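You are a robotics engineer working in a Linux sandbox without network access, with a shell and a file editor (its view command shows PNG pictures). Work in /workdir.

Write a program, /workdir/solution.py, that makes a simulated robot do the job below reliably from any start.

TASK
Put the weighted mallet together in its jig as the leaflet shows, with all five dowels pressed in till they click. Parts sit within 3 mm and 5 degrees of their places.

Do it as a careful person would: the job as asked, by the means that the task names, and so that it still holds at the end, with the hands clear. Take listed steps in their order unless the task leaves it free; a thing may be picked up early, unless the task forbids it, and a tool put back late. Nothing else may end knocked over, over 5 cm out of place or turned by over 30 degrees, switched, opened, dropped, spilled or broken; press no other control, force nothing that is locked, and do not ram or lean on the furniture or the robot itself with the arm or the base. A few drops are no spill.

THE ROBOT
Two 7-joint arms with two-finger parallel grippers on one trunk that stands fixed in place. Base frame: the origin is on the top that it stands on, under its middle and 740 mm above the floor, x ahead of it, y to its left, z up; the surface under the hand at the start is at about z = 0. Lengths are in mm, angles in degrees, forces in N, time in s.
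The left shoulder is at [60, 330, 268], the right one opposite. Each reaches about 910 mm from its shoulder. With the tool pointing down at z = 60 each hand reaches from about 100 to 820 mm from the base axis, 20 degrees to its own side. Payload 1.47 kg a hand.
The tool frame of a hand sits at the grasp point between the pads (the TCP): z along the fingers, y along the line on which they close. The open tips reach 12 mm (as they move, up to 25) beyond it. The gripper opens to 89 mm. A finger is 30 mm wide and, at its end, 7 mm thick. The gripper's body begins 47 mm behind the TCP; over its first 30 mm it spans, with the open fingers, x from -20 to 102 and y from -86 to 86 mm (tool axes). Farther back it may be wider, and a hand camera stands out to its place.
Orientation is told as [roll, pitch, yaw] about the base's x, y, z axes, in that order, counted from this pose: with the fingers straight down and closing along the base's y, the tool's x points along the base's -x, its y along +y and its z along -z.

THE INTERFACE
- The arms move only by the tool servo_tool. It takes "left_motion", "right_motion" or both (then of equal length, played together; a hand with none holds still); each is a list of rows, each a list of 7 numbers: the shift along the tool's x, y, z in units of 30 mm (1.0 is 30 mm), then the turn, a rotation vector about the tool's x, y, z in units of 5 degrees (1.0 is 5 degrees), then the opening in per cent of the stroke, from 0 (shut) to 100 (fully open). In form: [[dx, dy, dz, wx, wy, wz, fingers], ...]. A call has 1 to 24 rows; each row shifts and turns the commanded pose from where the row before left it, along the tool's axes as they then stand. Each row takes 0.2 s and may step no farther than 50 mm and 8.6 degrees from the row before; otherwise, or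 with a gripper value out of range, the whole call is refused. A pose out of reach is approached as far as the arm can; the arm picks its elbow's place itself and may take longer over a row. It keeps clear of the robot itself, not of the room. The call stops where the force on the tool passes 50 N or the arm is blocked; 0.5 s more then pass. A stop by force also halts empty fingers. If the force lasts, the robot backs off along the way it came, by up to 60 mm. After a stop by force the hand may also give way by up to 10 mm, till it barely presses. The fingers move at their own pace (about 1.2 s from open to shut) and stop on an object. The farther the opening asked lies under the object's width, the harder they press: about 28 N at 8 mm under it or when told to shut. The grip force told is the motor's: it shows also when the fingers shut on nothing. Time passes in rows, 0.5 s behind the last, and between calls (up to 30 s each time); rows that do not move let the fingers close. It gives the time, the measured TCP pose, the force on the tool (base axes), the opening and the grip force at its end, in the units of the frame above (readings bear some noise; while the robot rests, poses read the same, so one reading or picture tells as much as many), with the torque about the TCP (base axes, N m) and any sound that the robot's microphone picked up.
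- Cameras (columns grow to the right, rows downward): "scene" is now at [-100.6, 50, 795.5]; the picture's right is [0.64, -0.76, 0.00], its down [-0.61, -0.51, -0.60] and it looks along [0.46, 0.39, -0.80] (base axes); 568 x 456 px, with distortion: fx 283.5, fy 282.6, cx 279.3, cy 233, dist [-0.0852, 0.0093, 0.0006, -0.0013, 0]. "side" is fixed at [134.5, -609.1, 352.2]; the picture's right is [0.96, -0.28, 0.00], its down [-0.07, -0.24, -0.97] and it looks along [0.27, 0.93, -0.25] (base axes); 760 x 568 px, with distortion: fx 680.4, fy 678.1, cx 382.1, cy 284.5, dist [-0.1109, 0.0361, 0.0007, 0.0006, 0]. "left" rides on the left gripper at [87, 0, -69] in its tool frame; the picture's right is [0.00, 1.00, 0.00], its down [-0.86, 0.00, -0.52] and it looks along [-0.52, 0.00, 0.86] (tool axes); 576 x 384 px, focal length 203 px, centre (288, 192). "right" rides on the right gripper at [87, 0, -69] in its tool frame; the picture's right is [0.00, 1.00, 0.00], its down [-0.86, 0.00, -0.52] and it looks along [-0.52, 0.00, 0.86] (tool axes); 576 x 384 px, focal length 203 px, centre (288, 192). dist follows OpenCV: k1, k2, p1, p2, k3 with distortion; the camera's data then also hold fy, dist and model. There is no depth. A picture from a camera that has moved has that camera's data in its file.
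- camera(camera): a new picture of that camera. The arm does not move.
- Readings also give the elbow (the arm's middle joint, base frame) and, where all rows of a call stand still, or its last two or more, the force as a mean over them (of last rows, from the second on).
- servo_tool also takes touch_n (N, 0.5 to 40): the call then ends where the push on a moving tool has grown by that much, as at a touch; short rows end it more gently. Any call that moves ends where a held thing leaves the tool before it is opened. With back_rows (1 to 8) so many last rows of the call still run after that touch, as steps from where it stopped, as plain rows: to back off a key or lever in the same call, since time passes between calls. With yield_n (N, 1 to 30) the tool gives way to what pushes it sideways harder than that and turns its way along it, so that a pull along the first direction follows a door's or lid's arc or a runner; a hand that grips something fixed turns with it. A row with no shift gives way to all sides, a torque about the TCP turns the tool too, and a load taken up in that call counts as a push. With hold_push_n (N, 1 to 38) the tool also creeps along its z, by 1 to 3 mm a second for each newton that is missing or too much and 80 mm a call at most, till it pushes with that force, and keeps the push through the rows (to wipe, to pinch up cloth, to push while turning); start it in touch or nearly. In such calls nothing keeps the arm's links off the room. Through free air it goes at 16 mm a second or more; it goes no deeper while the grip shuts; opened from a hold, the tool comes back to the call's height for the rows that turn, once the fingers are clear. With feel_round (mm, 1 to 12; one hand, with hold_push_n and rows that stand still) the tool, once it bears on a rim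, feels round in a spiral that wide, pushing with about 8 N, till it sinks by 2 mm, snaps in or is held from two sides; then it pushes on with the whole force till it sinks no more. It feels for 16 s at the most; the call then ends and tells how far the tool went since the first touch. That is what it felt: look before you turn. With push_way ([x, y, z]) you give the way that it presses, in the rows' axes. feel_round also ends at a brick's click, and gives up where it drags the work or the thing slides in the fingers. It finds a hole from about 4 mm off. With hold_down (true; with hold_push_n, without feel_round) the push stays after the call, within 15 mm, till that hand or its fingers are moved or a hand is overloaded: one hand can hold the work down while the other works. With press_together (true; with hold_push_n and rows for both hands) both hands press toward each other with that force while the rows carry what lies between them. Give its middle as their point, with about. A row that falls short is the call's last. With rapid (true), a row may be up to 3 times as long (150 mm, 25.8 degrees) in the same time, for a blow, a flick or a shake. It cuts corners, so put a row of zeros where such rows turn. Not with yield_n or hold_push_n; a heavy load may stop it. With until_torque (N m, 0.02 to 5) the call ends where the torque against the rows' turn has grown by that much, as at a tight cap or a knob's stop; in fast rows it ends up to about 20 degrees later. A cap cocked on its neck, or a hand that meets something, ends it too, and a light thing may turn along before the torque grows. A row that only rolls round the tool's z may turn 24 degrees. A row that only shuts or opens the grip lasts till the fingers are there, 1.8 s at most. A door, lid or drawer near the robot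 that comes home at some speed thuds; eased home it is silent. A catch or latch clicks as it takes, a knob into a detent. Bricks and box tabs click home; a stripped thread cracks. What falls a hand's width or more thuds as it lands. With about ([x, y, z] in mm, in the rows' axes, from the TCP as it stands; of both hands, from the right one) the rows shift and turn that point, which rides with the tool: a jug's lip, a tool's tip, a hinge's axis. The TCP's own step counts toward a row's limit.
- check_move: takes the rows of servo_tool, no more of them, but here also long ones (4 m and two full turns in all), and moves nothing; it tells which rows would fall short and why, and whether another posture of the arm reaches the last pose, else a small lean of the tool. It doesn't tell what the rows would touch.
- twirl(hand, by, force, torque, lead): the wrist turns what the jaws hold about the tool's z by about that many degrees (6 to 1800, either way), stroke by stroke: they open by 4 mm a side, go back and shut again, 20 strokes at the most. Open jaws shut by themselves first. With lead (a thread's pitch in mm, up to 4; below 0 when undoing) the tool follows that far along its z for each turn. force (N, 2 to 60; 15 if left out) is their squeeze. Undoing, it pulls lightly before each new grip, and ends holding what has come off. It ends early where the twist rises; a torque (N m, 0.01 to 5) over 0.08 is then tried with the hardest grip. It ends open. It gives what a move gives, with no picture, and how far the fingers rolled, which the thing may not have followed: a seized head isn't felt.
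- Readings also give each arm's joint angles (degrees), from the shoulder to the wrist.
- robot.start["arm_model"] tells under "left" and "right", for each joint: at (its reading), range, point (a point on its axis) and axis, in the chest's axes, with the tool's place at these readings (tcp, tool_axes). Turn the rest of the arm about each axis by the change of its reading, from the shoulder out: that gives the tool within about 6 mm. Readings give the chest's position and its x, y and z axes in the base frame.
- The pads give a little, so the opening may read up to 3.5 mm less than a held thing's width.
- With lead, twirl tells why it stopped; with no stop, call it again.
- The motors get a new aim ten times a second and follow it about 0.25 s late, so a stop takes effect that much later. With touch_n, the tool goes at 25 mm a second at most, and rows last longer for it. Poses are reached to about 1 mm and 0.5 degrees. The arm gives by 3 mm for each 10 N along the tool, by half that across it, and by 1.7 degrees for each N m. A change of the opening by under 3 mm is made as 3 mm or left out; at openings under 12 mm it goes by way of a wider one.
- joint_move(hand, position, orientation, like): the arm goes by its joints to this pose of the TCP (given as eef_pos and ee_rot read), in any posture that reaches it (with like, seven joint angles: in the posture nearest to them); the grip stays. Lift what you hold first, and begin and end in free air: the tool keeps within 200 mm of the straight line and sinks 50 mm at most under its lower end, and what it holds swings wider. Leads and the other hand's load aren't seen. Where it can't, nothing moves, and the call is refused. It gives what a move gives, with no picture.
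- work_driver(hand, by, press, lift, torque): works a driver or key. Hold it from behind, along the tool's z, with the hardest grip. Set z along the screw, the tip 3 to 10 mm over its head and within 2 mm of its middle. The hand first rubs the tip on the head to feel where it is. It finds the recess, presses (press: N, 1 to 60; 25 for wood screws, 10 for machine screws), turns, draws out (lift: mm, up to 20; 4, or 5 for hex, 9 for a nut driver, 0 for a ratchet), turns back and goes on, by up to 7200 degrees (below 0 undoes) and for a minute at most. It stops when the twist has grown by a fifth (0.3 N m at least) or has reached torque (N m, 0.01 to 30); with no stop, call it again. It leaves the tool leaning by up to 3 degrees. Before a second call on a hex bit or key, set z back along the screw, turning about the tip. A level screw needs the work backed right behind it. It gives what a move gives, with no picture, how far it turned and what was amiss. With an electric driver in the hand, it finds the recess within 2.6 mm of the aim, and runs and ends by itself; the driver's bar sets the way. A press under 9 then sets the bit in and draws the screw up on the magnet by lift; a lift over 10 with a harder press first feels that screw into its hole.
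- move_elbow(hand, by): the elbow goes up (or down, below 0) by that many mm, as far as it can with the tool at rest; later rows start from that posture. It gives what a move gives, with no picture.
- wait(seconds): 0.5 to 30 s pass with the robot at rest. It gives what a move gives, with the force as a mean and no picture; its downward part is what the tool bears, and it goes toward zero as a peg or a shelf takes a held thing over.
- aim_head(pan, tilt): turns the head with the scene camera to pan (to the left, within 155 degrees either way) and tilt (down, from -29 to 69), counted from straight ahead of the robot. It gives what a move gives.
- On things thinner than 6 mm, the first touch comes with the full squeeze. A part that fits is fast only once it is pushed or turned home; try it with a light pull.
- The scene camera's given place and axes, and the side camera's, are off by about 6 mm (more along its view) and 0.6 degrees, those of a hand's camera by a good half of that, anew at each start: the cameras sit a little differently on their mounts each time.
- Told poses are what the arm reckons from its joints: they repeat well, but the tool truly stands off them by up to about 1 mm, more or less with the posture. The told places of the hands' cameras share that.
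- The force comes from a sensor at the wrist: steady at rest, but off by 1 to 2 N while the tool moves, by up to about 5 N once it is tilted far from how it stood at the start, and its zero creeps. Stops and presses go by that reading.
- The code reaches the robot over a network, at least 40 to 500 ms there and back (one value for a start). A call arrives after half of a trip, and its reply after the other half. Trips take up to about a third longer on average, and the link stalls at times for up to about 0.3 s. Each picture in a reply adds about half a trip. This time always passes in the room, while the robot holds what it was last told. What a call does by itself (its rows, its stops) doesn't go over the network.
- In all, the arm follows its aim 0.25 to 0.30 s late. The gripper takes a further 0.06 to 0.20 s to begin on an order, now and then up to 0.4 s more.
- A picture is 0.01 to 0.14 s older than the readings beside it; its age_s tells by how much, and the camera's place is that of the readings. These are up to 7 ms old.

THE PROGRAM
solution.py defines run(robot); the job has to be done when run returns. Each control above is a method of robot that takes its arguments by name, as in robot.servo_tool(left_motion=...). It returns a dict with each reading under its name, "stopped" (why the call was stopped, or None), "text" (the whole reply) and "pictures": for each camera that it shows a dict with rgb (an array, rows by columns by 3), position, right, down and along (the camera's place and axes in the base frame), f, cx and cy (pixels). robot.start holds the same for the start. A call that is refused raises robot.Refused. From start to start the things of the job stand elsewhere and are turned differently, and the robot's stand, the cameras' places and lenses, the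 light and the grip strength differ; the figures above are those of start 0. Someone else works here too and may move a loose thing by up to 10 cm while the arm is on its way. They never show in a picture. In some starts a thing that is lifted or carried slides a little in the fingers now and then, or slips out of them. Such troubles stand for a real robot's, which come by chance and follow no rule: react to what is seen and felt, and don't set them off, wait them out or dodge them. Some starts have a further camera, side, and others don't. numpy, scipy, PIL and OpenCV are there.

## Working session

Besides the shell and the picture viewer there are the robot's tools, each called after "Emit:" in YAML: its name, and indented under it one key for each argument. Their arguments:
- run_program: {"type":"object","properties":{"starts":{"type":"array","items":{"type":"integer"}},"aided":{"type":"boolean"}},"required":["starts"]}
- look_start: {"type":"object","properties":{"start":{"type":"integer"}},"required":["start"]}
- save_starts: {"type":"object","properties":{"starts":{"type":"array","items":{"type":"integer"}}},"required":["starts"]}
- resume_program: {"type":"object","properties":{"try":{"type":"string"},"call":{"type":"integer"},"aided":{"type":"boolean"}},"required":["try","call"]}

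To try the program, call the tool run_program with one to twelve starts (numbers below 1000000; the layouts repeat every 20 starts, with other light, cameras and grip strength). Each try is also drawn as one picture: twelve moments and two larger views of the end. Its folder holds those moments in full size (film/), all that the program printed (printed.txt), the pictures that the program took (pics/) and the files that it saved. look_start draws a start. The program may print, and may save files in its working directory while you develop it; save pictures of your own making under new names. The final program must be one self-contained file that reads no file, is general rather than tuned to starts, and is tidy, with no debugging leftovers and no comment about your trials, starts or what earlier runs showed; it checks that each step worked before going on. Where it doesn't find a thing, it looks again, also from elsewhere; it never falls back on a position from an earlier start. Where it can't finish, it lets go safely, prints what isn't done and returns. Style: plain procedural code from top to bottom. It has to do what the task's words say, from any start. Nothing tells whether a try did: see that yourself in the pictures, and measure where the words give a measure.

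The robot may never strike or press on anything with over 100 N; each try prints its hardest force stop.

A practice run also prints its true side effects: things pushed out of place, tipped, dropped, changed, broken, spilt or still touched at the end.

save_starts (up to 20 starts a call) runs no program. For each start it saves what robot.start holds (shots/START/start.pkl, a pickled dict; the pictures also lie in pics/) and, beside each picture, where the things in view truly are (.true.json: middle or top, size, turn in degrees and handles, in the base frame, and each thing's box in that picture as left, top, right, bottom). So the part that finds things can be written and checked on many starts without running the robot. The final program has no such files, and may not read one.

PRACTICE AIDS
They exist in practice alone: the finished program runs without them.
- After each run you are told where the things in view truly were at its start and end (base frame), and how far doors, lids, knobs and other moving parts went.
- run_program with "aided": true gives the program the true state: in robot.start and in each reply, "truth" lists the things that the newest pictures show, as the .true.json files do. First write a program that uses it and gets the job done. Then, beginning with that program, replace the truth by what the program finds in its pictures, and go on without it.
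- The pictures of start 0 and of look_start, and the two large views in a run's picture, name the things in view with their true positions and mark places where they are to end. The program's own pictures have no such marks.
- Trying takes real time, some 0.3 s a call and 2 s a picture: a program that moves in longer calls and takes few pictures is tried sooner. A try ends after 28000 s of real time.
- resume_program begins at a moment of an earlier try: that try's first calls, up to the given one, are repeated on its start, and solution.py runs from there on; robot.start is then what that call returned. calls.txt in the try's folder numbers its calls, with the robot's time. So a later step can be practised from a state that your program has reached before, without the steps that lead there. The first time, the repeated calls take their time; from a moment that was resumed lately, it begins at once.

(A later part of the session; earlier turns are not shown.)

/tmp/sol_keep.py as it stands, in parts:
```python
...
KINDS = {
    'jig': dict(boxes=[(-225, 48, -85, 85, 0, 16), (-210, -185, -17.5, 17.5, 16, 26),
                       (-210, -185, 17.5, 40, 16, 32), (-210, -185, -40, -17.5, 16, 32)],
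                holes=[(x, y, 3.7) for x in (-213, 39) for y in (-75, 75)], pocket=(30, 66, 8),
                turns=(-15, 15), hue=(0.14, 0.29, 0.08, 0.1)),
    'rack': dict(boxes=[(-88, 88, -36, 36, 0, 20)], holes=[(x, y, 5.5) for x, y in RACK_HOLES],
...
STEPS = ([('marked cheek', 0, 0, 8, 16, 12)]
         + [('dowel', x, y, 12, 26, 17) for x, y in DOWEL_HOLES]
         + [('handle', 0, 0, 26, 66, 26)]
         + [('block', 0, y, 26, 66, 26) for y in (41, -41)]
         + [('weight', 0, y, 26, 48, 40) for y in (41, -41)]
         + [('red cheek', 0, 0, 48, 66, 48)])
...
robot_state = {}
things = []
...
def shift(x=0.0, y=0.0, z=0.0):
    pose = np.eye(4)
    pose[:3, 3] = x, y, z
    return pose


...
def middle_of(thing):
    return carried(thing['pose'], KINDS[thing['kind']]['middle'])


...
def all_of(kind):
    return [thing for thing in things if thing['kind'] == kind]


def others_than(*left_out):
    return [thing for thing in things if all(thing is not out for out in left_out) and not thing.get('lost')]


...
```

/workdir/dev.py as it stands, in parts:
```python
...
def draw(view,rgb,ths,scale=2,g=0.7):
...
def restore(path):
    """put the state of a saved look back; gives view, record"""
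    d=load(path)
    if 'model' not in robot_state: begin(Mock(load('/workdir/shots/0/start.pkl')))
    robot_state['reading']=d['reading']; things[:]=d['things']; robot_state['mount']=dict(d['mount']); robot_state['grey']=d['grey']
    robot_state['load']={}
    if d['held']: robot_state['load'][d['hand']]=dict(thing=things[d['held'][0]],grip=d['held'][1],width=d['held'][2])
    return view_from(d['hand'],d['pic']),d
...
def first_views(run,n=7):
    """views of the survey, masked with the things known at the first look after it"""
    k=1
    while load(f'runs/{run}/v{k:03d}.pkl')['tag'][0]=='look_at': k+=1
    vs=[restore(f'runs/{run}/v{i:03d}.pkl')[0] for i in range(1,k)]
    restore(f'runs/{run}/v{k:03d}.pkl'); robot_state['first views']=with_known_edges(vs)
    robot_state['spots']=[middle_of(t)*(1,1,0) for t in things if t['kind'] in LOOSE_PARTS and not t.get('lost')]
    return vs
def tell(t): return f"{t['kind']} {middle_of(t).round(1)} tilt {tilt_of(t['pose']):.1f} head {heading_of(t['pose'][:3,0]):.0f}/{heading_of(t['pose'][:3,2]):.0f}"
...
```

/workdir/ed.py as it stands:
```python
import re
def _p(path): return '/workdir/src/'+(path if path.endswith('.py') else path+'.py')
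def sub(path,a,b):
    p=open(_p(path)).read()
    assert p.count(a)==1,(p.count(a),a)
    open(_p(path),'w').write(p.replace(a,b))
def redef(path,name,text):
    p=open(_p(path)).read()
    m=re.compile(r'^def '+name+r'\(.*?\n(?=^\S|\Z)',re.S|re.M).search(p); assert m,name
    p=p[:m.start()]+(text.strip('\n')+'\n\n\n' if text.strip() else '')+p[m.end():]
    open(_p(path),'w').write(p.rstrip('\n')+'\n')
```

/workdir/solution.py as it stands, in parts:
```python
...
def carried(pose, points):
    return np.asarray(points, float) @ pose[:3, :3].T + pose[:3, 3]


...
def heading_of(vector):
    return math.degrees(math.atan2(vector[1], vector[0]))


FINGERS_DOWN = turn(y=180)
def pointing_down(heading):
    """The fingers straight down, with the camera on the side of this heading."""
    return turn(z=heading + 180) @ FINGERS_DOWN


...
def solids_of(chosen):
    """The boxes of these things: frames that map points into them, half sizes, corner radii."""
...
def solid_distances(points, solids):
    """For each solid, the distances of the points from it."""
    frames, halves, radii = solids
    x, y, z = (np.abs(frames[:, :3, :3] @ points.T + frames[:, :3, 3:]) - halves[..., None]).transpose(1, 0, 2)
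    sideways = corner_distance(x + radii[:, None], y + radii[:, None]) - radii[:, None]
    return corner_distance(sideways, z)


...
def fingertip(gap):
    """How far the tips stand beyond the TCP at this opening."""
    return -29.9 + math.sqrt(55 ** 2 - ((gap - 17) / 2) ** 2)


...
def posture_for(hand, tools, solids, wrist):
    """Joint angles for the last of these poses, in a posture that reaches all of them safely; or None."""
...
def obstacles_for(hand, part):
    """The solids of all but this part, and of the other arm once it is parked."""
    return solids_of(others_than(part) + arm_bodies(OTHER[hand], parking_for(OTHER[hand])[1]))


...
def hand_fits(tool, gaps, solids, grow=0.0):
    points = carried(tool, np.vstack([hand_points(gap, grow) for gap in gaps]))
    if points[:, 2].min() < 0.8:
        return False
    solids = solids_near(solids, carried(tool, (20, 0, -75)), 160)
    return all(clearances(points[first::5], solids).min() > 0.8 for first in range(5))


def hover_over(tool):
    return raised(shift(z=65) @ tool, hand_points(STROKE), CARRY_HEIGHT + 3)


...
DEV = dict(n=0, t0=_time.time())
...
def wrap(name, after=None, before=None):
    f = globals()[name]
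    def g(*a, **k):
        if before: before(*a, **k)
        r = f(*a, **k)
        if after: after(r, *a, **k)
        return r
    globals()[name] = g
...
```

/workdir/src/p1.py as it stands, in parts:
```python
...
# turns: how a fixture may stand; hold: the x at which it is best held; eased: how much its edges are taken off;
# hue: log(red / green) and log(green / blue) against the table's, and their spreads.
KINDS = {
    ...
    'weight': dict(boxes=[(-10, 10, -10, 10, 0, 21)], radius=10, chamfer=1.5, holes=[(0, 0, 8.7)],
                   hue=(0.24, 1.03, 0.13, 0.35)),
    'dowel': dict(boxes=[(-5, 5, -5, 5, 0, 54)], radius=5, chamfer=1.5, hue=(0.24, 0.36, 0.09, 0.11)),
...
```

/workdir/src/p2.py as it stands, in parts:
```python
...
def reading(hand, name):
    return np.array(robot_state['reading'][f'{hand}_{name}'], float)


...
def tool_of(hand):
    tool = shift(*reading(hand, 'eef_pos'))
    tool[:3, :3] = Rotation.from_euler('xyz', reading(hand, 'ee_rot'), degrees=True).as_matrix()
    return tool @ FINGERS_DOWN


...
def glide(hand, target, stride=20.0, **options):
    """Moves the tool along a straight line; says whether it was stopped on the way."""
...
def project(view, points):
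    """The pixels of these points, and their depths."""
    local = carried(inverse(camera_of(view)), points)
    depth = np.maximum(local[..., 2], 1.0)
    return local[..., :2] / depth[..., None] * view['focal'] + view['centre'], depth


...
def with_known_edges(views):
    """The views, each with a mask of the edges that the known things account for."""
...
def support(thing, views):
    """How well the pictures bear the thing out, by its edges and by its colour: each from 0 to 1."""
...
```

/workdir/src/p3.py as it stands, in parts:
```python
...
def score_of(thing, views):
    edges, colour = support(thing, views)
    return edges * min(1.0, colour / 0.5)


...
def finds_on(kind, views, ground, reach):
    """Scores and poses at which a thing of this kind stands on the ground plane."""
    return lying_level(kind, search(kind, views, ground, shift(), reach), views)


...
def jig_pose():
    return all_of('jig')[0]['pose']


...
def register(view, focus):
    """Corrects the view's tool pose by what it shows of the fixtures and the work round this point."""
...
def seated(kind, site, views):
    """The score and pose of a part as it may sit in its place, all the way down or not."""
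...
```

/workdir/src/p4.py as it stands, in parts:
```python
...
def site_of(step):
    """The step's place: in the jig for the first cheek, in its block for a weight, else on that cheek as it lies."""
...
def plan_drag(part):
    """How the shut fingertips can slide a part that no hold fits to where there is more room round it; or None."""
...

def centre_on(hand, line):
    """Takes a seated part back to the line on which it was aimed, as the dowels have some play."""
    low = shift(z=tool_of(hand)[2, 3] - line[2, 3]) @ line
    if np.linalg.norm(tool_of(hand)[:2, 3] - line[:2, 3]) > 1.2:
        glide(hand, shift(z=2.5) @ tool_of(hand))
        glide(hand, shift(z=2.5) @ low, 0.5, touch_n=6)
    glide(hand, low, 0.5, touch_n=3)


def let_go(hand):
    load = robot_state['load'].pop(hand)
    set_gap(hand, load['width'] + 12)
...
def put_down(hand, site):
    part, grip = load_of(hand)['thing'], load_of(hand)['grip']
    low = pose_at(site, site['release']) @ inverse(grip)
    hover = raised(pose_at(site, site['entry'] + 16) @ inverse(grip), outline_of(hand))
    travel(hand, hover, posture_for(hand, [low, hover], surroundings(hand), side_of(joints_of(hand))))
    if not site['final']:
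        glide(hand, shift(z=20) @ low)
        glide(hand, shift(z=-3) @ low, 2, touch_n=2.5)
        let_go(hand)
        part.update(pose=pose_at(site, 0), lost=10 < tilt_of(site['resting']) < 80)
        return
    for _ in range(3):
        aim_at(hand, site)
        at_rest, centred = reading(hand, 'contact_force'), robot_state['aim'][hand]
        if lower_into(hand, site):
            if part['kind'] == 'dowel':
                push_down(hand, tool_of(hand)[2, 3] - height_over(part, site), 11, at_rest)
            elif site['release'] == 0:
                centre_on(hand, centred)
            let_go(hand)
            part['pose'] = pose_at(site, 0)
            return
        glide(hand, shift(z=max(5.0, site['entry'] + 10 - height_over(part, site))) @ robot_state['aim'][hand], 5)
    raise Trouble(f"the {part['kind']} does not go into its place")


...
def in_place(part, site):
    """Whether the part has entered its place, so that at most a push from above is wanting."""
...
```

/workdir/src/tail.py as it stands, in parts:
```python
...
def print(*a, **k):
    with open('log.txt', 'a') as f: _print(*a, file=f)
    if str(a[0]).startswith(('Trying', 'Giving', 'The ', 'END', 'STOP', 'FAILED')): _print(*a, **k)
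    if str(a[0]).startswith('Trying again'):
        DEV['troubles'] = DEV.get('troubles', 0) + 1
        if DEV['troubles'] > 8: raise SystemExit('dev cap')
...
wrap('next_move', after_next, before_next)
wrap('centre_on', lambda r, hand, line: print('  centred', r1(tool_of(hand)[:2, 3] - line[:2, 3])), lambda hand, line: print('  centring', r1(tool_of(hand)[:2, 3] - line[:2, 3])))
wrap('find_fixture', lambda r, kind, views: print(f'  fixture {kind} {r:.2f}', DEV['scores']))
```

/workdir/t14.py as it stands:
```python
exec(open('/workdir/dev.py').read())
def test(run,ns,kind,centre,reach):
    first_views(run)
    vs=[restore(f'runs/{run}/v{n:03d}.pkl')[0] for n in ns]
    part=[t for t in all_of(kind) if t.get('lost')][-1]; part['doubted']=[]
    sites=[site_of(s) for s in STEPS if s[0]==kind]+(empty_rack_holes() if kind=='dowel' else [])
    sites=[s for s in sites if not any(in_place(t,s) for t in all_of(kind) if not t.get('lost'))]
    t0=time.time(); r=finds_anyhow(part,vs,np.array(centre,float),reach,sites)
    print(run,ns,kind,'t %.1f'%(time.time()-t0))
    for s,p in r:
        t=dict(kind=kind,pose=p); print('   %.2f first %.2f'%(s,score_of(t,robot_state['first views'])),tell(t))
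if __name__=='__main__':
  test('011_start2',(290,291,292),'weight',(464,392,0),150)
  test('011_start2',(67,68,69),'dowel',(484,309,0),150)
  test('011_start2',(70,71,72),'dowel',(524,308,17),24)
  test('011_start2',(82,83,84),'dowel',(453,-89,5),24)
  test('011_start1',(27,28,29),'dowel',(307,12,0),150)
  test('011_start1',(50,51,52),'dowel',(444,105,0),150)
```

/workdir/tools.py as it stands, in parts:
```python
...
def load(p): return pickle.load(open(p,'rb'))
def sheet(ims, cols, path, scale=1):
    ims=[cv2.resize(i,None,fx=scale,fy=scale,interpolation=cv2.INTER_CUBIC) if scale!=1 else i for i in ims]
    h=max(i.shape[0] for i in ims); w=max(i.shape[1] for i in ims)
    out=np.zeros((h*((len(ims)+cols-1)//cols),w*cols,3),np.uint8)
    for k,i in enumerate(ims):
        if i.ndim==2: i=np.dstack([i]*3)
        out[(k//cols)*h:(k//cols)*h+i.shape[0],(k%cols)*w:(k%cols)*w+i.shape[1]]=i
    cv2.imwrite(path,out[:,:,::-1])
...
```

View /workdir/v/a.png

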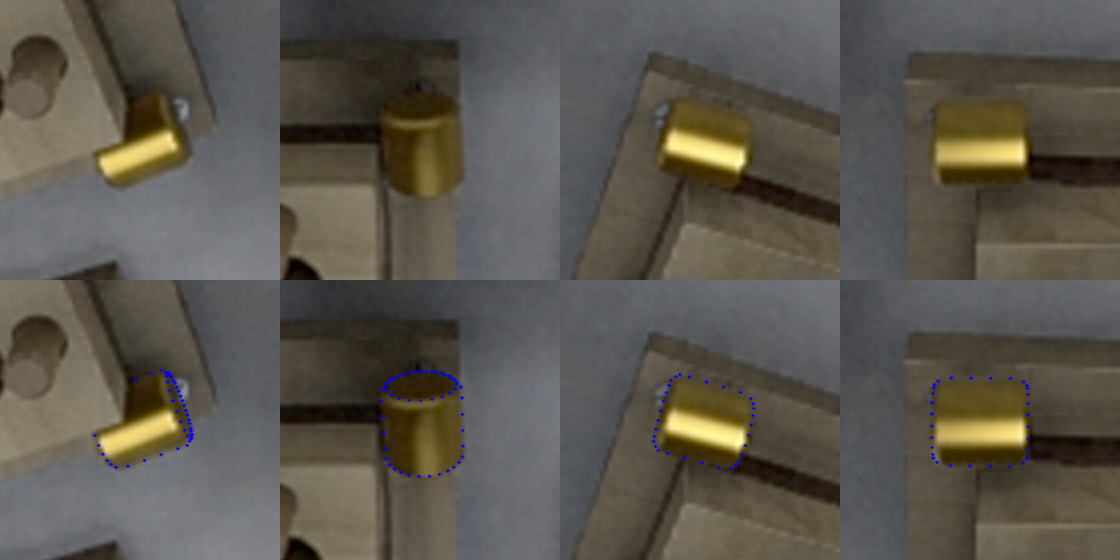

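```bash
cd /workdir && python - <<'E'
exec(open('ed.py').read())
sub('p1',"hue=(0.24, 1.03, 0.13, 0.35)),","hue=(0.25, 1.0, 0.13, 0.29), vivid=1.4),")
sub('p1',"# hue: log(red / green) and log(green / blue) against the table's, and their spreads.","# hue: log(red / green) and log(green / blue) against the table's, and their spreads;\n# vivid: how much more a find counts if it has this telling hue.")
sub('p3',"    return edges * min(1.0, colour / 0.5)","    return edges * min(KINDS[thing['kind']].get('vivid', 1.0), colour / 0.5)")
E
cat > t29.py <<'E'
exec(open('/workdir/dev.py').read())
import glob
A=[];E_=[]
for f in sorted(glob.glob(sys.argv[1])):
    d=load(f)
    if d['tag'][0]!='inspect': continue
    if sum(t['kind']=='block' and bool(t.get('fixed')) for t in d['things'])<2 or any(t['kind']=='red cheek' and t.get('lost') for t in d['things']): continue
    v,d=restore(f)
    for st in STEPS:
        if st[0]!='weight': continue
        site=site_of(st)
        if any(t.get('fixed') and in_place(t,site) for t in all_of('weight')): continue
        tw=[i for i in d['truth'] if i['name']=='brass weight' and np.linalg.norm(np.array(i['centre'][:2])-site['frame'][:2,3])<5]
        vv=register(dict(v),site['frame'][:3,3])
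        s,p=seated('weight',site,[vv])
        if tw: A.append((round(s,2),round(p[2,3]+10.5-tw[0]['centre'][2],1),tw[0]['centre'][2],f[5:-4]))
        else: E_.append((round(s,2),f[5:-4]))
print('low',sorted(A)[:4]); print('height err',sorted(A,key=lambda a:a[1])[:3],sorted(A,key=lambda a:a[1])[-3:]); print('empty',sorted(E_)[-5:],len(A),len(E_))
E
(python t29.py 'runs/018_*/v*.pkl' > /tmp/a.txt & python t29.py 'runs/01[456]_*/v*.pkl' > /tmp/b.txt; wait); cat /tmp/a.txt /tmp/b.txt | sed 's/np.float64//g';  python - <<'E'
exec(open('/workdir/t14.py').read().split("if __name__")[0])
test('018_start119',(61,62,63),'weight',(467,155,0),150)
test('018_start119',(64,65,66),'weight',(467,155,0),150)
test('011_start2',(290,291,292),'weight',(464,392,0),150)
test('018_start118',(55,56,57),'weight',(355,46,0),150)
E
cat > t30.py <<'E'
exec(open('/workdir/dev.py').read())
import glob
for run in sorted(glob.glob(sys.argv[1])):
    vs=first_views(run[5:]); true=[t['pose'][:2,3] for t in all_of('weight')]
    things[:]=others_than(*all_of('weight'))
    f=sorted(finds_on('weight',with_known_edges(vs),jig_pose()@shift(-90,-30),430),key=lambda f:-f[0])
    print(run[9:],' '.join(f'{s:.2f}' for s,p in f),end=' | ')
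E
(python t30.py 'runs/018_*' > /tmp/a.txt & python t30.py 'runs/016_*' > /tmp/b.txt; wait); cat /tmp/a.txt /tmp/b.txt
```

```text
low [((0.42), (2.2), 37.0, '018_start118/v051'), ((0.7), (1.0), 37.0, '018_start103/v059'), ((0.73), (4.4), 37.0, '018_start117/v057'), ((0.74), (2.2), 37.0, '018_start117/v051')]
height err [((1.19), (-1.0), 37.0, '018_start102/v056'), ((1.13), (-1.0), 37.0, '018_start116/v061'), ((1.17), (-0.8), 37.0, '018_start120/v054')] [((0.85), (4.7), 37.0, '018_start119/v111'), ((0.81), (4.8), 37.0, '018_start116/v055'), ((0.85), (5.0), 37.0, '018_start100/v061')]
empty [((0.31), '018_start118/v052'), ((0.32), '018_start102/v056'), ((0.32), '018_start116/v056'), ((0.36), '018_start119/v058'), ((0.42), '018_start115/v055')] 47 23
low [((0.36), (2.3), 37.0, '014_start8/v106'), ((0.57), (1.3), 53.0, '014_start11/v095'), ((0.57), (2.2), 37.0, '015_start17/v070'), ((0.62), (3.7), 37.0, '016_start104/v055')]
height err [((1.13), (-1.0), 37.0, '014_start15/v087'), ((1.12), (-0.6), 37.0, '016_start102/v061'), ((1.16), (-0.5), 37.0, '016_start113/v063')] [((0.84), (5.0), 37.0, '015_start19/v073'), ((0.66), (5.1), 37.0, '015_start17/v077'), ((0.78), (5.2), 37.0, '016_start101/v055')]
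empty [((0.32), '015_start19/v066'), ((0.34), '014_start11/v096'), ((0.36), '016_start110/v065'), ((0.38), '016_start106/v056'), ((0.45), '016_start104/v050')] 70 35
018_start119 (61, 62, 63) weight t 2.5
   0.44 first 0.00 weight [494.5 124.6  25.3] tilt 92.4 head -112/4
   0.08 first 0.01 weight [465.7 159.2  40. ] tilt 0.0 head 1/-153
018_start119 (64, 65, 66) weight t 3.0
   0.38 first 0.00 weight [494.4 124.6  26.1] tilt 91.4 head 111/4
   0.12 first 0.01 weight [465.5 158.8  39.8] tilt 0.0 head 1/-156
011_start2 (290, 291, 292) weight t 2.5
   0.88 first 0.01 weight [464.2 392.2  39.5] tilt 0.0 head 0/31
   0.12 first 0.01 weight [463.3 308.9  39.4] tilt 0.1 head 0/161
018_start118 (55, 56, 57) weight t 3.6
   0.88 first 0.01 weight [355.7  46.1  26.5] tilt 0.0 head 0/0
   0.04 first 0.01 weight [466.8  58.7  38.7] tilt 0.1 head -0/-50
start100 1.04 1.03 | start102 0.99 0.89 | start103 0.92 0.80 | start105 1.11 1.06 | start108 1.05 1.05 | start109 0.92 0.84 | start115 1.07 0.96 | start116 0.98 0.93 | start117 0.95 0.88 | start118 1.01 0.92 | start119 0.96 0.90 | start120 1.01 1.00 | start100 1.03 1.02 | start101 1.08 1.07 | start102 1.01 0.91 | start103 0.89 0.00 | start104 0.82 0.75 | start106 1.03 1.02 | start107 1.08 1.05 | start110 0.94 0.84 | start111 1.05 1.03 | start112 1.00 0.87 | start113 1.04 1.02 | start114 0.97 0.96 | 
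```

```bash
cd /workdir && python - <<'E'
exec(open('/workdir/dev.py').read())
ims=[[],[]]
for f in ('018_start115/v055','016_start104/v050','016_start106/v056','018_start118/v051'):
    v,d=restore(f'runs/{f}.pkl')
    for st in STEPS:
        if st[0]!='weight': continue
        site=site_of(st)
        tw=[i for i in d['truth'] if i['name']=='brass weight' and np.linalg.norm(np.array(i['centre'][:2])-site['frame'][:2,3])<5]
        if bool(tw)!=('118' in f): continue
        vv=register(dict(v),site['frame'][:3,3]); s,p=seated('weight',site,[vv]); w=dict(kind='weight',pose=p)
        print(f,round(s,2),np.round(support(w,[vv]),2),tell(w))
        c=np.round(project(v,middle_of(w))[0]).astype(int); c=np.clip(c,35,(540,348))
        for marks in (0,1):
            im=draw(vv,d['pic']['rgb'],[w] if marks else [],4)
            ims[marks].append(np.ascontiguousarray(im[(c[1]-35)*4:(c[1]+35)*4,(c[0]-35)*4:(c[0]+35)*4]))
sheet(ims[0]+ims[1],4,'v/a.png')
E
```

```text
018_start115/v055 0.42 [0.61 0.35] weight [414.5  59.3  39. ] tilt 0.0 head 0/149
016_start104/v050 0.45 [0.59 0.38] weight [465.2 109.4  38.6] tilt 0.0 head -0/154
016_start106/v056 0.38 [0.6  0.32] weight [463.8 309.4  39.1] tilt 0.0 head -0/145
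018_start118/v051 0.42 [0.55 0.38] weight [464.9 141.1  39.2] tilt 0.0 head -0/161
```

View /workdir/v/a.png

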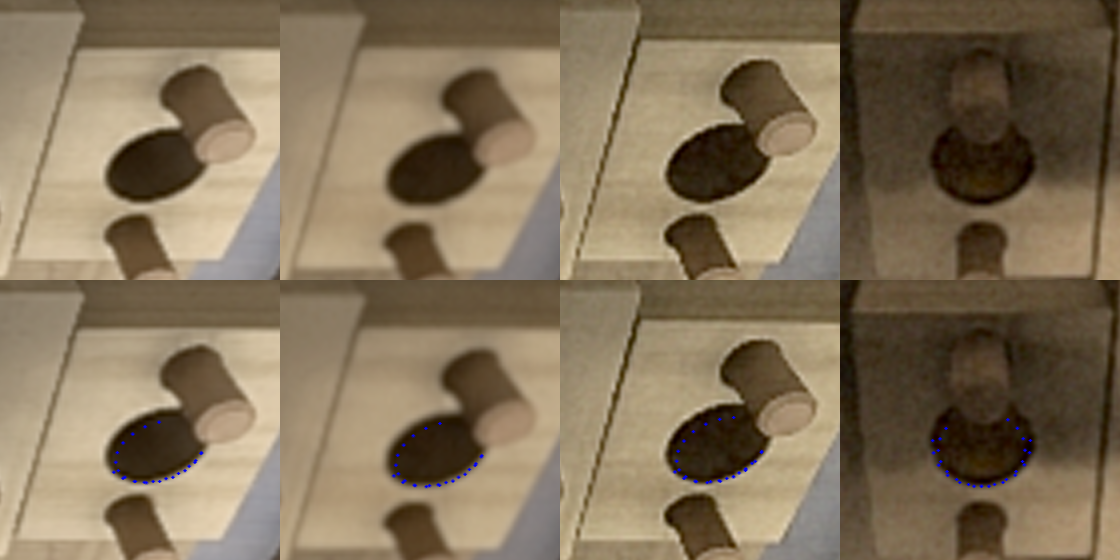

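```bash
cd /workdir && cat > src/x_right.py <<'E'

# ======== dev only: force the fallbacks
_next_move = next_move
def next_move(part, site):
    if part['kind'] == 'block' and not DEV.get('dragged') and not any(b.get('fixed') for b in all_of('block')):
        plan = force_drag(part)
        if plan: return plan
        DEV['dragged'] = True; print('The drag has no plan')
    if part['kind'] in ('block', 'weight') and not part.get('fetched') and middle_of(part)[1] < -60:
        part['refused'] += ['left', 'left'] * ('left' not in part['refused'])
    return _next_move(part, site)
def force_drag(part):
    global holds_on
    keep = holds_on
    m = middle_of(part)
    near = min(others_than(part, things[0]), key=lambda t: solid_distances(np.array([m]), solids_of([t])).min())
    holds_on = lambda part, tilts: [(0, shift(*m[:2], 6) @ FINGERS_DOWN @ shift(z=-20), 20)]
    try:
        solids, top = obstacles_for('left', part), middle_of(part) + (0, 0, 11)
        for way in ((30, 0, 0), (0, 30, 0), (-30, 0, 0), (0, -30, 0)):
            way = np.array(way, float); skin = carried(part['pose'], KINDS['block']['skin'])
            if min(solid_distances(skin + way, solids).min(), 99) < 10: continue
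            for spin in (0, 180, 90, -90):
                tool = shift(*top) @ pointing_down(heading_of(way) + spin) @ shift(0, 0, -fingertip(0))
                passed = [shift(*way * share) @ tool for share in np.linspace(1, 0, 8)]
                if all(hand_fits(p, [0], solids) for p in passed) and posture_for('left', passed + [hover_over(tool)], solids, 0) is not None:
                    return dict(hand='left', tool=tool, wrist=0, way=way)
    finally: holds_on = keep
def after_drag(r, *a): DEV['dragged'] = True
wrap('drag', after_drag)
def after_pick(r, part, plan, view): part['fetched'] = True
wrap('pick_up', after_pick)
E
cat mk.sh; ./mk.sh src/x_right.py; python -c "import ast;ast.parse(open('solution.py').read())"
```

```text
#!/bin/sh
# mk.sh [extra files]: dev build;  mk.sh final: clean build
cd /workdir
if [ "$1" = final ]; then cat src/p1.py src/p2.py src/p3.py src/p4.py > solution.py; else cat src/p1.py src/p2.py src/p3.py src/p4.py src/tail.py "$@" > solution.py; fi
python -m py_compile solution.py && wc -l solution.py
1827 solution.py
```

Emit:
run_program:
  starts: [125,138,136,135]
  aided: true

```text
start 125: the program ran to its end; ended at 1446 s after 743 calls; force stops 0; side effects: none; picture: runs/020_start125/film.png
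truly, at the start (base frame, mm): marked cheek middle [213.0, 362.0, 9.0], turned -54.0 degrees; mallet handle middle [329.0, 242.0, 11.0], turned -93.0 degrees; red cheek middle [449.0, 376.0, 9.0], turned -90.0 degrees; core block middle [98.0, -188.0, 11.0], turned 160.0 degrees; brass weight middle [461.0, -37.0, 11.0], turned 1.0 degrees; core block middle [538.0, -184.0, 11.0], turned -159.0 degrees; brass weight middle [437.0, -109.0, 11.0], turned -121.0 degrees; dowel middle [258.0, -38.0, 31.0], turned -90.0 degrees; dowel middle [294.0, -82.0, 31.0], turned -90.0 degrees; dowel middle [330.0, -38.0, 31.0], turned -90.0 degrees; dowel middle [366.0, -82.0, 31.0], turned -90.0 degrees; dowel middle [402.0, -38.0, 31.0], turned -90.0 degrees; vice screw middle [326.0, -301.0, 18.0], turned -89.0 degrees; vice screw middle [326.0, -371.0, 18.0], turned -91.0 degrees; leaflet middle [601.0, 84.0, 133.0], turned -93.0 degrees; vice screw middle [326.0, -436.0, 18.0], turned -88.0 degrees
truly, at the end (base frame, mm): marked cheek middle [415.0, 100.0, 17.0], turned 90.0 degrees; mallet handle middle [321.0, 100.0, 37.0], turned -90.0 degrees; red cheek middle [415.0, 100.0, 57.0], turned 90.0 degrees; core block middle [415.0, 141.0, 37.0], turned 90.0 degrees; brass weight middle [415.0, 60.0, 37.0], turned -42.0 degrees; core block middle [415.0, 59.0, 37.0], turned -90.0 degrees; brass weight middle [416.0, 142.0, 37.0], turned -120.0 degrees; dowel middle [396.0, 141.0, 39.0], turned -90.0 degrees; dowel middle [395.0, 59.0, 39.0], turned -89.0 degrees; dowel middle [415.0, 100.0, 39.0], turned -91.0 degrees; dowel middle [435.0, 141.0, 38.0], turned -53.0 degrees; dowel middle [434.0, 59.0, 38.0], turned -100.0 degrees; leaflet middle [601.0, 84.0, 133.0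], turned -93.0 degrees; vice screw middle [326.0, -436.0, 18.0], turned -88.0 degrees; vice screw middle [326.0, -371.0, 18.0], turned -91.0 degrees; vice screw middle [326.0, -301.0, 18.0], turned -89.0 degrees
Trying again, as the fingers did not get down to the marked cheek.
Trying again, as the dowel slipped out of the fingers.
The drag has no plan
Trying again, as the weight slipped out of the fingers.
Trying again, as the weight slipped out of the fingers.
The mallet is put together.
END [1446s] real 814 looks 107

start 138: the program ran to its end; ended at 1000 s after 583 calls; force stops 0; side effects: none; picture: runs/020_start138/film.png
truly, at the start (base frame, mm): marked cheek middle [153.0, 143.0, 9.0], turned -102.0 degrees; mallet handle middle [377.0, 252.0, 11.0], turned -95.0 degrees; red cheek middle [450.0, 376.0, 9.0], turned -107.0 degrees; core block middle [155.0, -202.0, 11.0], turned -126.0 degrees; brass weight middle [210.0, -118.0, 11.0], turned -36.0 degrees; core block middle [457.0, -201.0, 11.0], turned 72.0 degrees; brass weight middle [632.0, -207.0, 11.0], turned -33.0 degrees; dowel middle [308.0, -38.0, 31.0], turned -90.0 degrees; dowel middle [344.0, -82.0, 31.0], turned -90.0 degrees; dowel middle [380.0, -38.0, 31.0], turned -90.0 degrees; dowel middle [416.0, -82.0, 31.0], turned -90.0 degrees; dowel middle [452.0, -38.0, 31.0], turned -90.0 degrees; vice screw middle [376.0, -301.0, 18.0], turned -89.0 degrees; vice screw middle [376.0, -371.0, 18.0], turned -91.0 degrees; vice screw middle [376.0, -436.0, 18.0], turned -88.0 degrees; leaflet middle [659.0, 134.0, 133.0], turned -96.0 degrees
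truly, at the end (base frame, mm): marked cheek middle [464.0, 100.0, 17.0], turned -90.0 degrees; mallet handle middle [370.0, 100.0, 37.0], turned -90.0 degrees; red cheek middle [465.0, 100.0, 57.0], turned 90.0 degrees; core block middle [464.0, 142.0, 37.0], turned 90.0 degrees; brass weight middle [464.0, 142.0, 37.0], turned -31.0 degrees; core block middle [465.0, 59.0, 37.0], turned 90.0 degrees; brass weight middle [465.0, 59.0, 37.0], turned -34.0 degrees; dowel middle [445.0, 141.0, 39.0], turned -88.0 degrees; dowel middle [445.0, 59.0, 39.0], turned -90.0 degrees; dowel middle [464.0, 100.0, 39.0], turned -79.0 degrees; dowel middle [484.0, 141.0, 40.0], turned -80.0 degrees; dowel middle [484.0, 59.0, 38.0], turned -78.0 degrees; leaflet middle [659.0, 134.0, 133.0], turned -96.0 degrees; vice screw middle [376.0, -436.0, 18.0], turned -88.0 degrees; vice screw middle [376.0, -371.0, 18.0], turned -91.0 degrees; vice screw middle [376.0, -301.0, 18.0], turned -89.0 degrees
The drag has no plan
The mallet is put together.
END [1000s] real 604 looks 74

start 136: the program ran to its end; ended at 905 s after 563 calls; force stops 0; side effects: none; picture: runs/020_start136/film.png
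truly, at the start (base frame, mm): marked cheek middle [215.0, 410.0, 9.0], turned -17.0 degrees; mallet handle middle [422.0, 311.0, 11.0], turned -96.0 degrees; red cheek middle [424.0, 424.0, 9.0], turned 85.0 degrees; core block middle [151.0, -7.0, 11.0], turned -90.0 degrees; brass weight middle [257.0, -38.0, 11.0], turned -91.0 degrees; core block middle [189.0, -235.0, 11.0], turned 49.0 degrees; brass weight middle [435.0, -130.0, 11.0], turned 142.0 degrees; dowel middle [308.0, 12.0, 31.0], turned -90.0 degrees; dowel middle [344.0, -32.0, 31.0], turned -90.0 degrees; dowel middle [380.0, 12.0, 31.0], turned -90.0 degrees; dowel middle [416.0, -32.0, 31.0], turned -90.0 degrees; dowel middle [452.0, 12.0, 31.0], turned -90.0 degrees; vice screw middle [376.0, -251.0, 18.0], turned -89.0 degrees; leaflet middle [673.0, 87.0, 133.0], turned -88.0 degrees; vice screw middle [376.0, -321.0, 18.0], turned -91.0 degrees; vice screw middle [376.0, -386.0, 18.0], turned -88.0 degrees
truly, at the end (base frame, mm): marked cheek middle [464.0, 149.0, 17.0], turned 90.0 degrees; mallet handle middle [370.0, 150.0, 37.0], turned -91.0 degrees; red cheek middle [463.0, 150.0, 57.0], turned 91.0 degrees; core block middle [464.0, 191.0, 37.0], turned -90.0 degrees; brass weight middle [464.0, 190.0, 37.0], turned -93.0 degrees; core block middle [464.0, 108.0, 37.0], turned -90.0 degrees; brass weight middle [464.0, 108.0, 37.0], turned 150.0 degrees; dowel middle [444.0, 190.0, 39.0], turned -88.0 degrees; dowel middle [445.0, 108.0, 39.0], turned -88.0 degrees; dowel middle [464.0, 149.0, 39.0], turned -79.0 degrees; dowel middle [483.0, 190.0, 39.0], turned -88.0 degrees; dowel middle [484.0, 108.0, 39.0], turned -89.0 degrees; leaflet middle [673.0, 87.0, 133.0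], turned -88.0 degrees; vice screw middle [376.0, -386.0, 18.0], turned -88.0 degrees; vice screw middle [376.0, -321.0, 18.0], turned -91.0 degrees; vice screw middle [376.0, -251.0, 18.0], turned -89.0 degrees
The drag has no plan
The mallet is put together.
END [905s] real 552 looks 73

start 135: the program ran to its end; ended at 1110 s after 619 calls; force stops 0; side effects: none; picture: runs/020_start135/film.png
truly, at the start (base frame, mm): marked cheek middle [234.0, 378.0, 9.0], turned 179.0 degrees; mallet handle middle [310.0, 248.0, 11.0], turned -89.0 degrees; red cheek middle [387.0, 368.0, 9.0], turned 82.0 degrees; core block middle [285.0, -201.0, 11.0], turned -9.0 degrees; brass weight middle [179.0, -200.0, 11.0], turned -156.0 degrees; core block middle [398.0, -153.0, 11.0], turned 124.0 degrees; brass weight middle [149.0, -103.0, 11.0], turned -163.0 degrees; dowel middle [258.0, -38.0, 31.0], turned -90.0 degrees; dowel middle [294.0, -82.0, 31.0], turned -90.0 degrees; dowel middle [330.0, -38.0, 31.0], turned -90.0 degrees; dowel middle [366.0, -82.0, 31.0], turned -90.0 degrees; dowel middle [402.0, -38.0, 31.0], turned -90.0 degrees; vice screw middle [326.0, -301.0, 18.0], turned -89.0 degrees; leaflet middle [619.0, 116.0, 133.0], turned -89.0 degrees; vice screw middle [326.0, -371.0, 18.0], turned -91.0 degrees; vice screw middle [326.0, -436.0, 18.0], turned -88.0 degrees
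truly, at the end (base frame, mm): marked cheek middle [415.0, 99.0, 17.0], turned -90.0 degrees; mallet handle middle [321.0, 100.0, 37.0], turned -90.0 degrees; red cheek middle [414.0, 100.0, 57.0], turned 90.0 degrees; core block middle [415.0, 141.0, 37.0], turned 90.0 degrees; brass weight middle [415.0, 58.0, 37.0], turned -154.0 degrees; core block middle [415.0, 59.0, 37.0], turned 90.0 degrees; brass weight middle [415.0, 141.0, 37.0], turned 56.0 degrees; dowel middle [395.0, 141.0, 38.0], turned -80.0 degrees; dowel middle [395.0, 58.0, 39.0], turned -90.0 degrees; dowel middle [415.0, 99.0, 39.0], turned -91.0 degrees; dowel middle [434.0, 141.0, 39.0], turned -89.0 degrees; dowel middle [434.0, 59.0, 38.0], turned -78.0 degrees; leaflet middle [619.0, 116.0, 133.0], turned -89.0 degrees; vice screw middle [326.0, -436.0, 18.0], turned -88.0 degrees; vice screw middle [326.0, -371.0, 18.0], turned -91.0 degrees; vice screw middle [326.0, -301.0, 18.0], turned -89.0 degrees
Trying again, as the weight slipped out of the fingers.
The mallet is put together.
END [1110s] real 681 looks 82
```

```bash
cd /workdir && for r in runs/020_*; do echo $r; grep "pick right\|REFUSED" $r/log.txt | cut -c1-150; done; grep -h centr runs/020_*/log.txt | paste - - | awk '{gsub(/[\[\],]/,""); if ($2*$2+$3*$3>1.2) print}'; grep -v "^ *$" runs/020_start136/log.txt | cut -c1-190 | grep -v "jm \|look " | awk '/STEP \(.red/{p=1} p'; grep -v "^ *$" runs/020_start136/log.txt | grep "inspect.*marked" | cut -c1-200
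```

```text
runs/020_start125
  pick right spare [329.0, 242.0, 0.0] head 70 tilt 25 w 48.0+12 tcp [3.3, 0.0, 34.1]
  pick right spare [329.0, 242.0, 0.0] head -69 tilt 0 w 48.0+12 tcp [-19.1, -0.0, 29.9]
  pick right spare [305.0, 46.0, 16.0] head -15 tilt 0 w 20+12 tcp [0.0, 0.0, 31.1]
  pick right spare [305.0, 46.0, 16.0] head 0 tilt 0 w 20+12 tcp [0.0, 0.0, 31.1]
runs/020_start135
  pick right spare [305.0, 46.0, 16.0] head -7 tilt 0 w 58.0+12 tcp [0.0, 0.0, 28.1]
  pick right spare [285.0, -201.0, 0.0] head 34 tilt 0 w 48.0+12 tcp [0.0, 0.0, 29.9]
  pick right spare [305.0, 46.0, 16.0] head 0 tilt 0 w 20+12 tcp [0.0, 0.0, 31.1]
  pick right spare [305.0, 46.0, 16.0] head 108 tilt 55 w 20+11 tcp [-21.7, 0.0, 2.2]
  pick right spare [305.0, 46.0, 16.0] head 0 tilt 12 w 20+12 tcp [2.1, 0.0, 33.7]
runs/020_start136
  pick right spare [151.0, -5.0, 0.0] head -42 tilt 12 w 48.0+12 tcp [1.6, -0.0, 32.5]
  pick right spare [355.0, 97.0, 16.0] head 0 tilt 0 w 20+12 tcp [0.0, 0.0, 31.1]
runs/020_start138
    REFUSED joint_move was refused: it found no way there; nothing moved [1.0, -26.0, 33.0, 148.0, -91.0, -17.0, 122.0] -> [-28.0, -45.0, 55.0, 165.0,
  pick right spare [355.0, 46.0, 16.0] head 55 tilt 12 w 58.0+12 tcp [-0.0, -9.2, 30.8]
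  pick right spare [376.0, 253.0, 0.0] head -18 tilt 0 w 48.0+12 tcp [0.0, 0.0, 29.9]
  pick right spare [355.0, 46.0, 16.0] head 0 tilt 0 w 20+12 tcp [0.0, 0.0, 31.1]
  pick right spare [355.0, 46.0, 16.0] head 0 tilt 0 w 20+12 tcp [0.0, 0.0, 31.1]
  centring -2.1 0.3	  centred 0.1 -0.4
  centring -1.0 -1.7	  centred -2.3 -1.0
  centring -1.1 1.6	  centred -0.8 1.6
STEP ('red cheek', 0, 0) [849s] real 495
  confirm True [0.85, 0.81, 0.37] red cheek [423.9, 425.3, 9.0] yaw 175.1 tilt 0.0 | err [-0.1, 1.3, -0.0] dyaw 0.1 ttilt 0
  pick left final head 85 tilt 0 w 58.0+12 tcp [0.0, 0.0, 24.1]
  grip 0.76 d [-1.7, 0.1, 0.3] rot [-0.0, 0.1, 0.3] reg [0.0, 0.0, -0.3] red cheek [466.7, 149.4, 90.4] yaw 179.6 tilt 0.2 | err [0.7, 1.4, 0.4] dyaw -0.4 ttilt 0
  grip 0.75 d [-0.0, -0.0, -0.0] rot [0.0, 0.0, 0.0] reg [0.3, 0.1, -0.2] red cheek [466.6, 151.3, 81.8] yaw 179.6 tilt 0.3 | err [0.6, 1.3, -0.2] dyaw -0.4 ttilt 0
    servo [465.8, 152.9, 88.7] aim [466.0, 153.0, 69.5] F [-0.2, 0.6, -0.4] gap 58.1  stopped in row 7 (left hand): the force on the tool changed by as much
  lowered True height -0.1 (release 0, entry 18)
  centring [-1.0, -1.7]
    servo [463.7, 152.0, 72.6] aim [466.0, 153.0, 72.4] F [2.8, -1.6, -0.5] gap 58.1  stopped in row 4 (left hand): the force on the tool changed by as much
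  centred [-2.3, -1.0]
  inspect 0.4 [0.65, 0.63, 0.34, 0.31, 0.29, 0.3] off [-2.7, -0.3, 0.4] red cheek [463.7, 150.9, 57.4] yaw 0.5 tilt 0.1 | err [0.7, 0.9, 0.4] dyaw -0.5 ttilt 0
The mallet is put together.
END [905s] real 552 looks 73
  inspect 0.2 [0.85, 0.85, 0.72] off [0.9, 0.3, 0.2] marked cheek [466.4, 151.3, 17.2] yaw -0.2 tilt 0.0 | err [0.4, 1.3, 0.2] dyaw -0.2 ttilt 0
```

```bash
cd /workdir && python - <<'E'
exec(open('ed.py').read())
redef('p4','centre_on','''def centre_on(hand, line):
    """Takes a seated part back to the x and y of the TCP at which it was aimed, as the dowels have some play."""
    aims, seat = robot_state['aim'], tool_of(hand)[2, 3]
    for allowed in (1.0, 0.7, 0.7):
        off = line - tool_of(hand)[:2, 3]
        if np.linalg.norm(off) < allowed:
            break
        glide(hand, shift(z=seat + 2.5 - aims[hand][2, 3]) @ aims[hand])
        glide(hand, shift(*line - tool_of(hand)[:2, 3]) @ aims[hand], 0.5, touch_n=7)
    glide(hand, shift(z=seat - aims[hand][2, 3]) @ aims[hand], 0.5, touch_n=3)
''')
sub('p4','''        off = line - tool_of(hand)[:2, 3]
        if np.linalg.norm(off) < allowed:''','''        if np.linalg.norm(line - tool_of(hand)[:2, 3]) < allowed:''')
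sub('p4',"at_rest, centred = reading(hand, 'contact_force'), robot_state['aim'][hand]","at_rest, line = reading(hand, 'contact_force'), tool_of(hand)[:2, 3]")
sub('p4',"centre_on(hand, centred)","centre_on(hand, line)")
p=open('src/tail.py').read().replace("tool_of(hand)[:2, 3] - line[:2, 3]","tool_of(hand)[:2, 3] - line"); open('src/tail.py','w').write(p)
E
cat > src/x_drag.py <<'E'

# ======== dev only: force the drag, and a bad aim for the last parts
_next_move = next_move
def next_move(part, site):
    if part['kind'] in ('block', 'weight') and not part.get('dragged'):
        m = middle_of(part)
        ghost = dict(kind='wall', pose=part['pose'] @ shift(0, 0, 0), boxes=[(-40, 40, 32 if part['kind'] == 'block' else 14, 45, 0, 14), (37 if part['kind'] == 'block' else 14, 50, -40, 40, 0, 14)])
        things.append(ghost)
        try: plan = plan_drag(part)
        finally: things[:] = [t for t in things if t is not ghost]
        if plan: return plan
        part['dragged'] = True; print('The drag has no plan')
    return _next_move(part, site)
def after_drag(r, part, *a): part['dragged'] = True
wrap('drag', after_drag)
_lower = lower_into
def lower_into(hand, site):
    if site['release'] == 0:
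        a = np.random.uniform(0, 7); glide(hand, shift(2 * np.cos(a), 2 * np.sin(a)) @ robot_state['aim'][hand])
    return _lower(hand, site)
E
./mk.sh src/x_drag.py
```

```text
1817 solution.py
```

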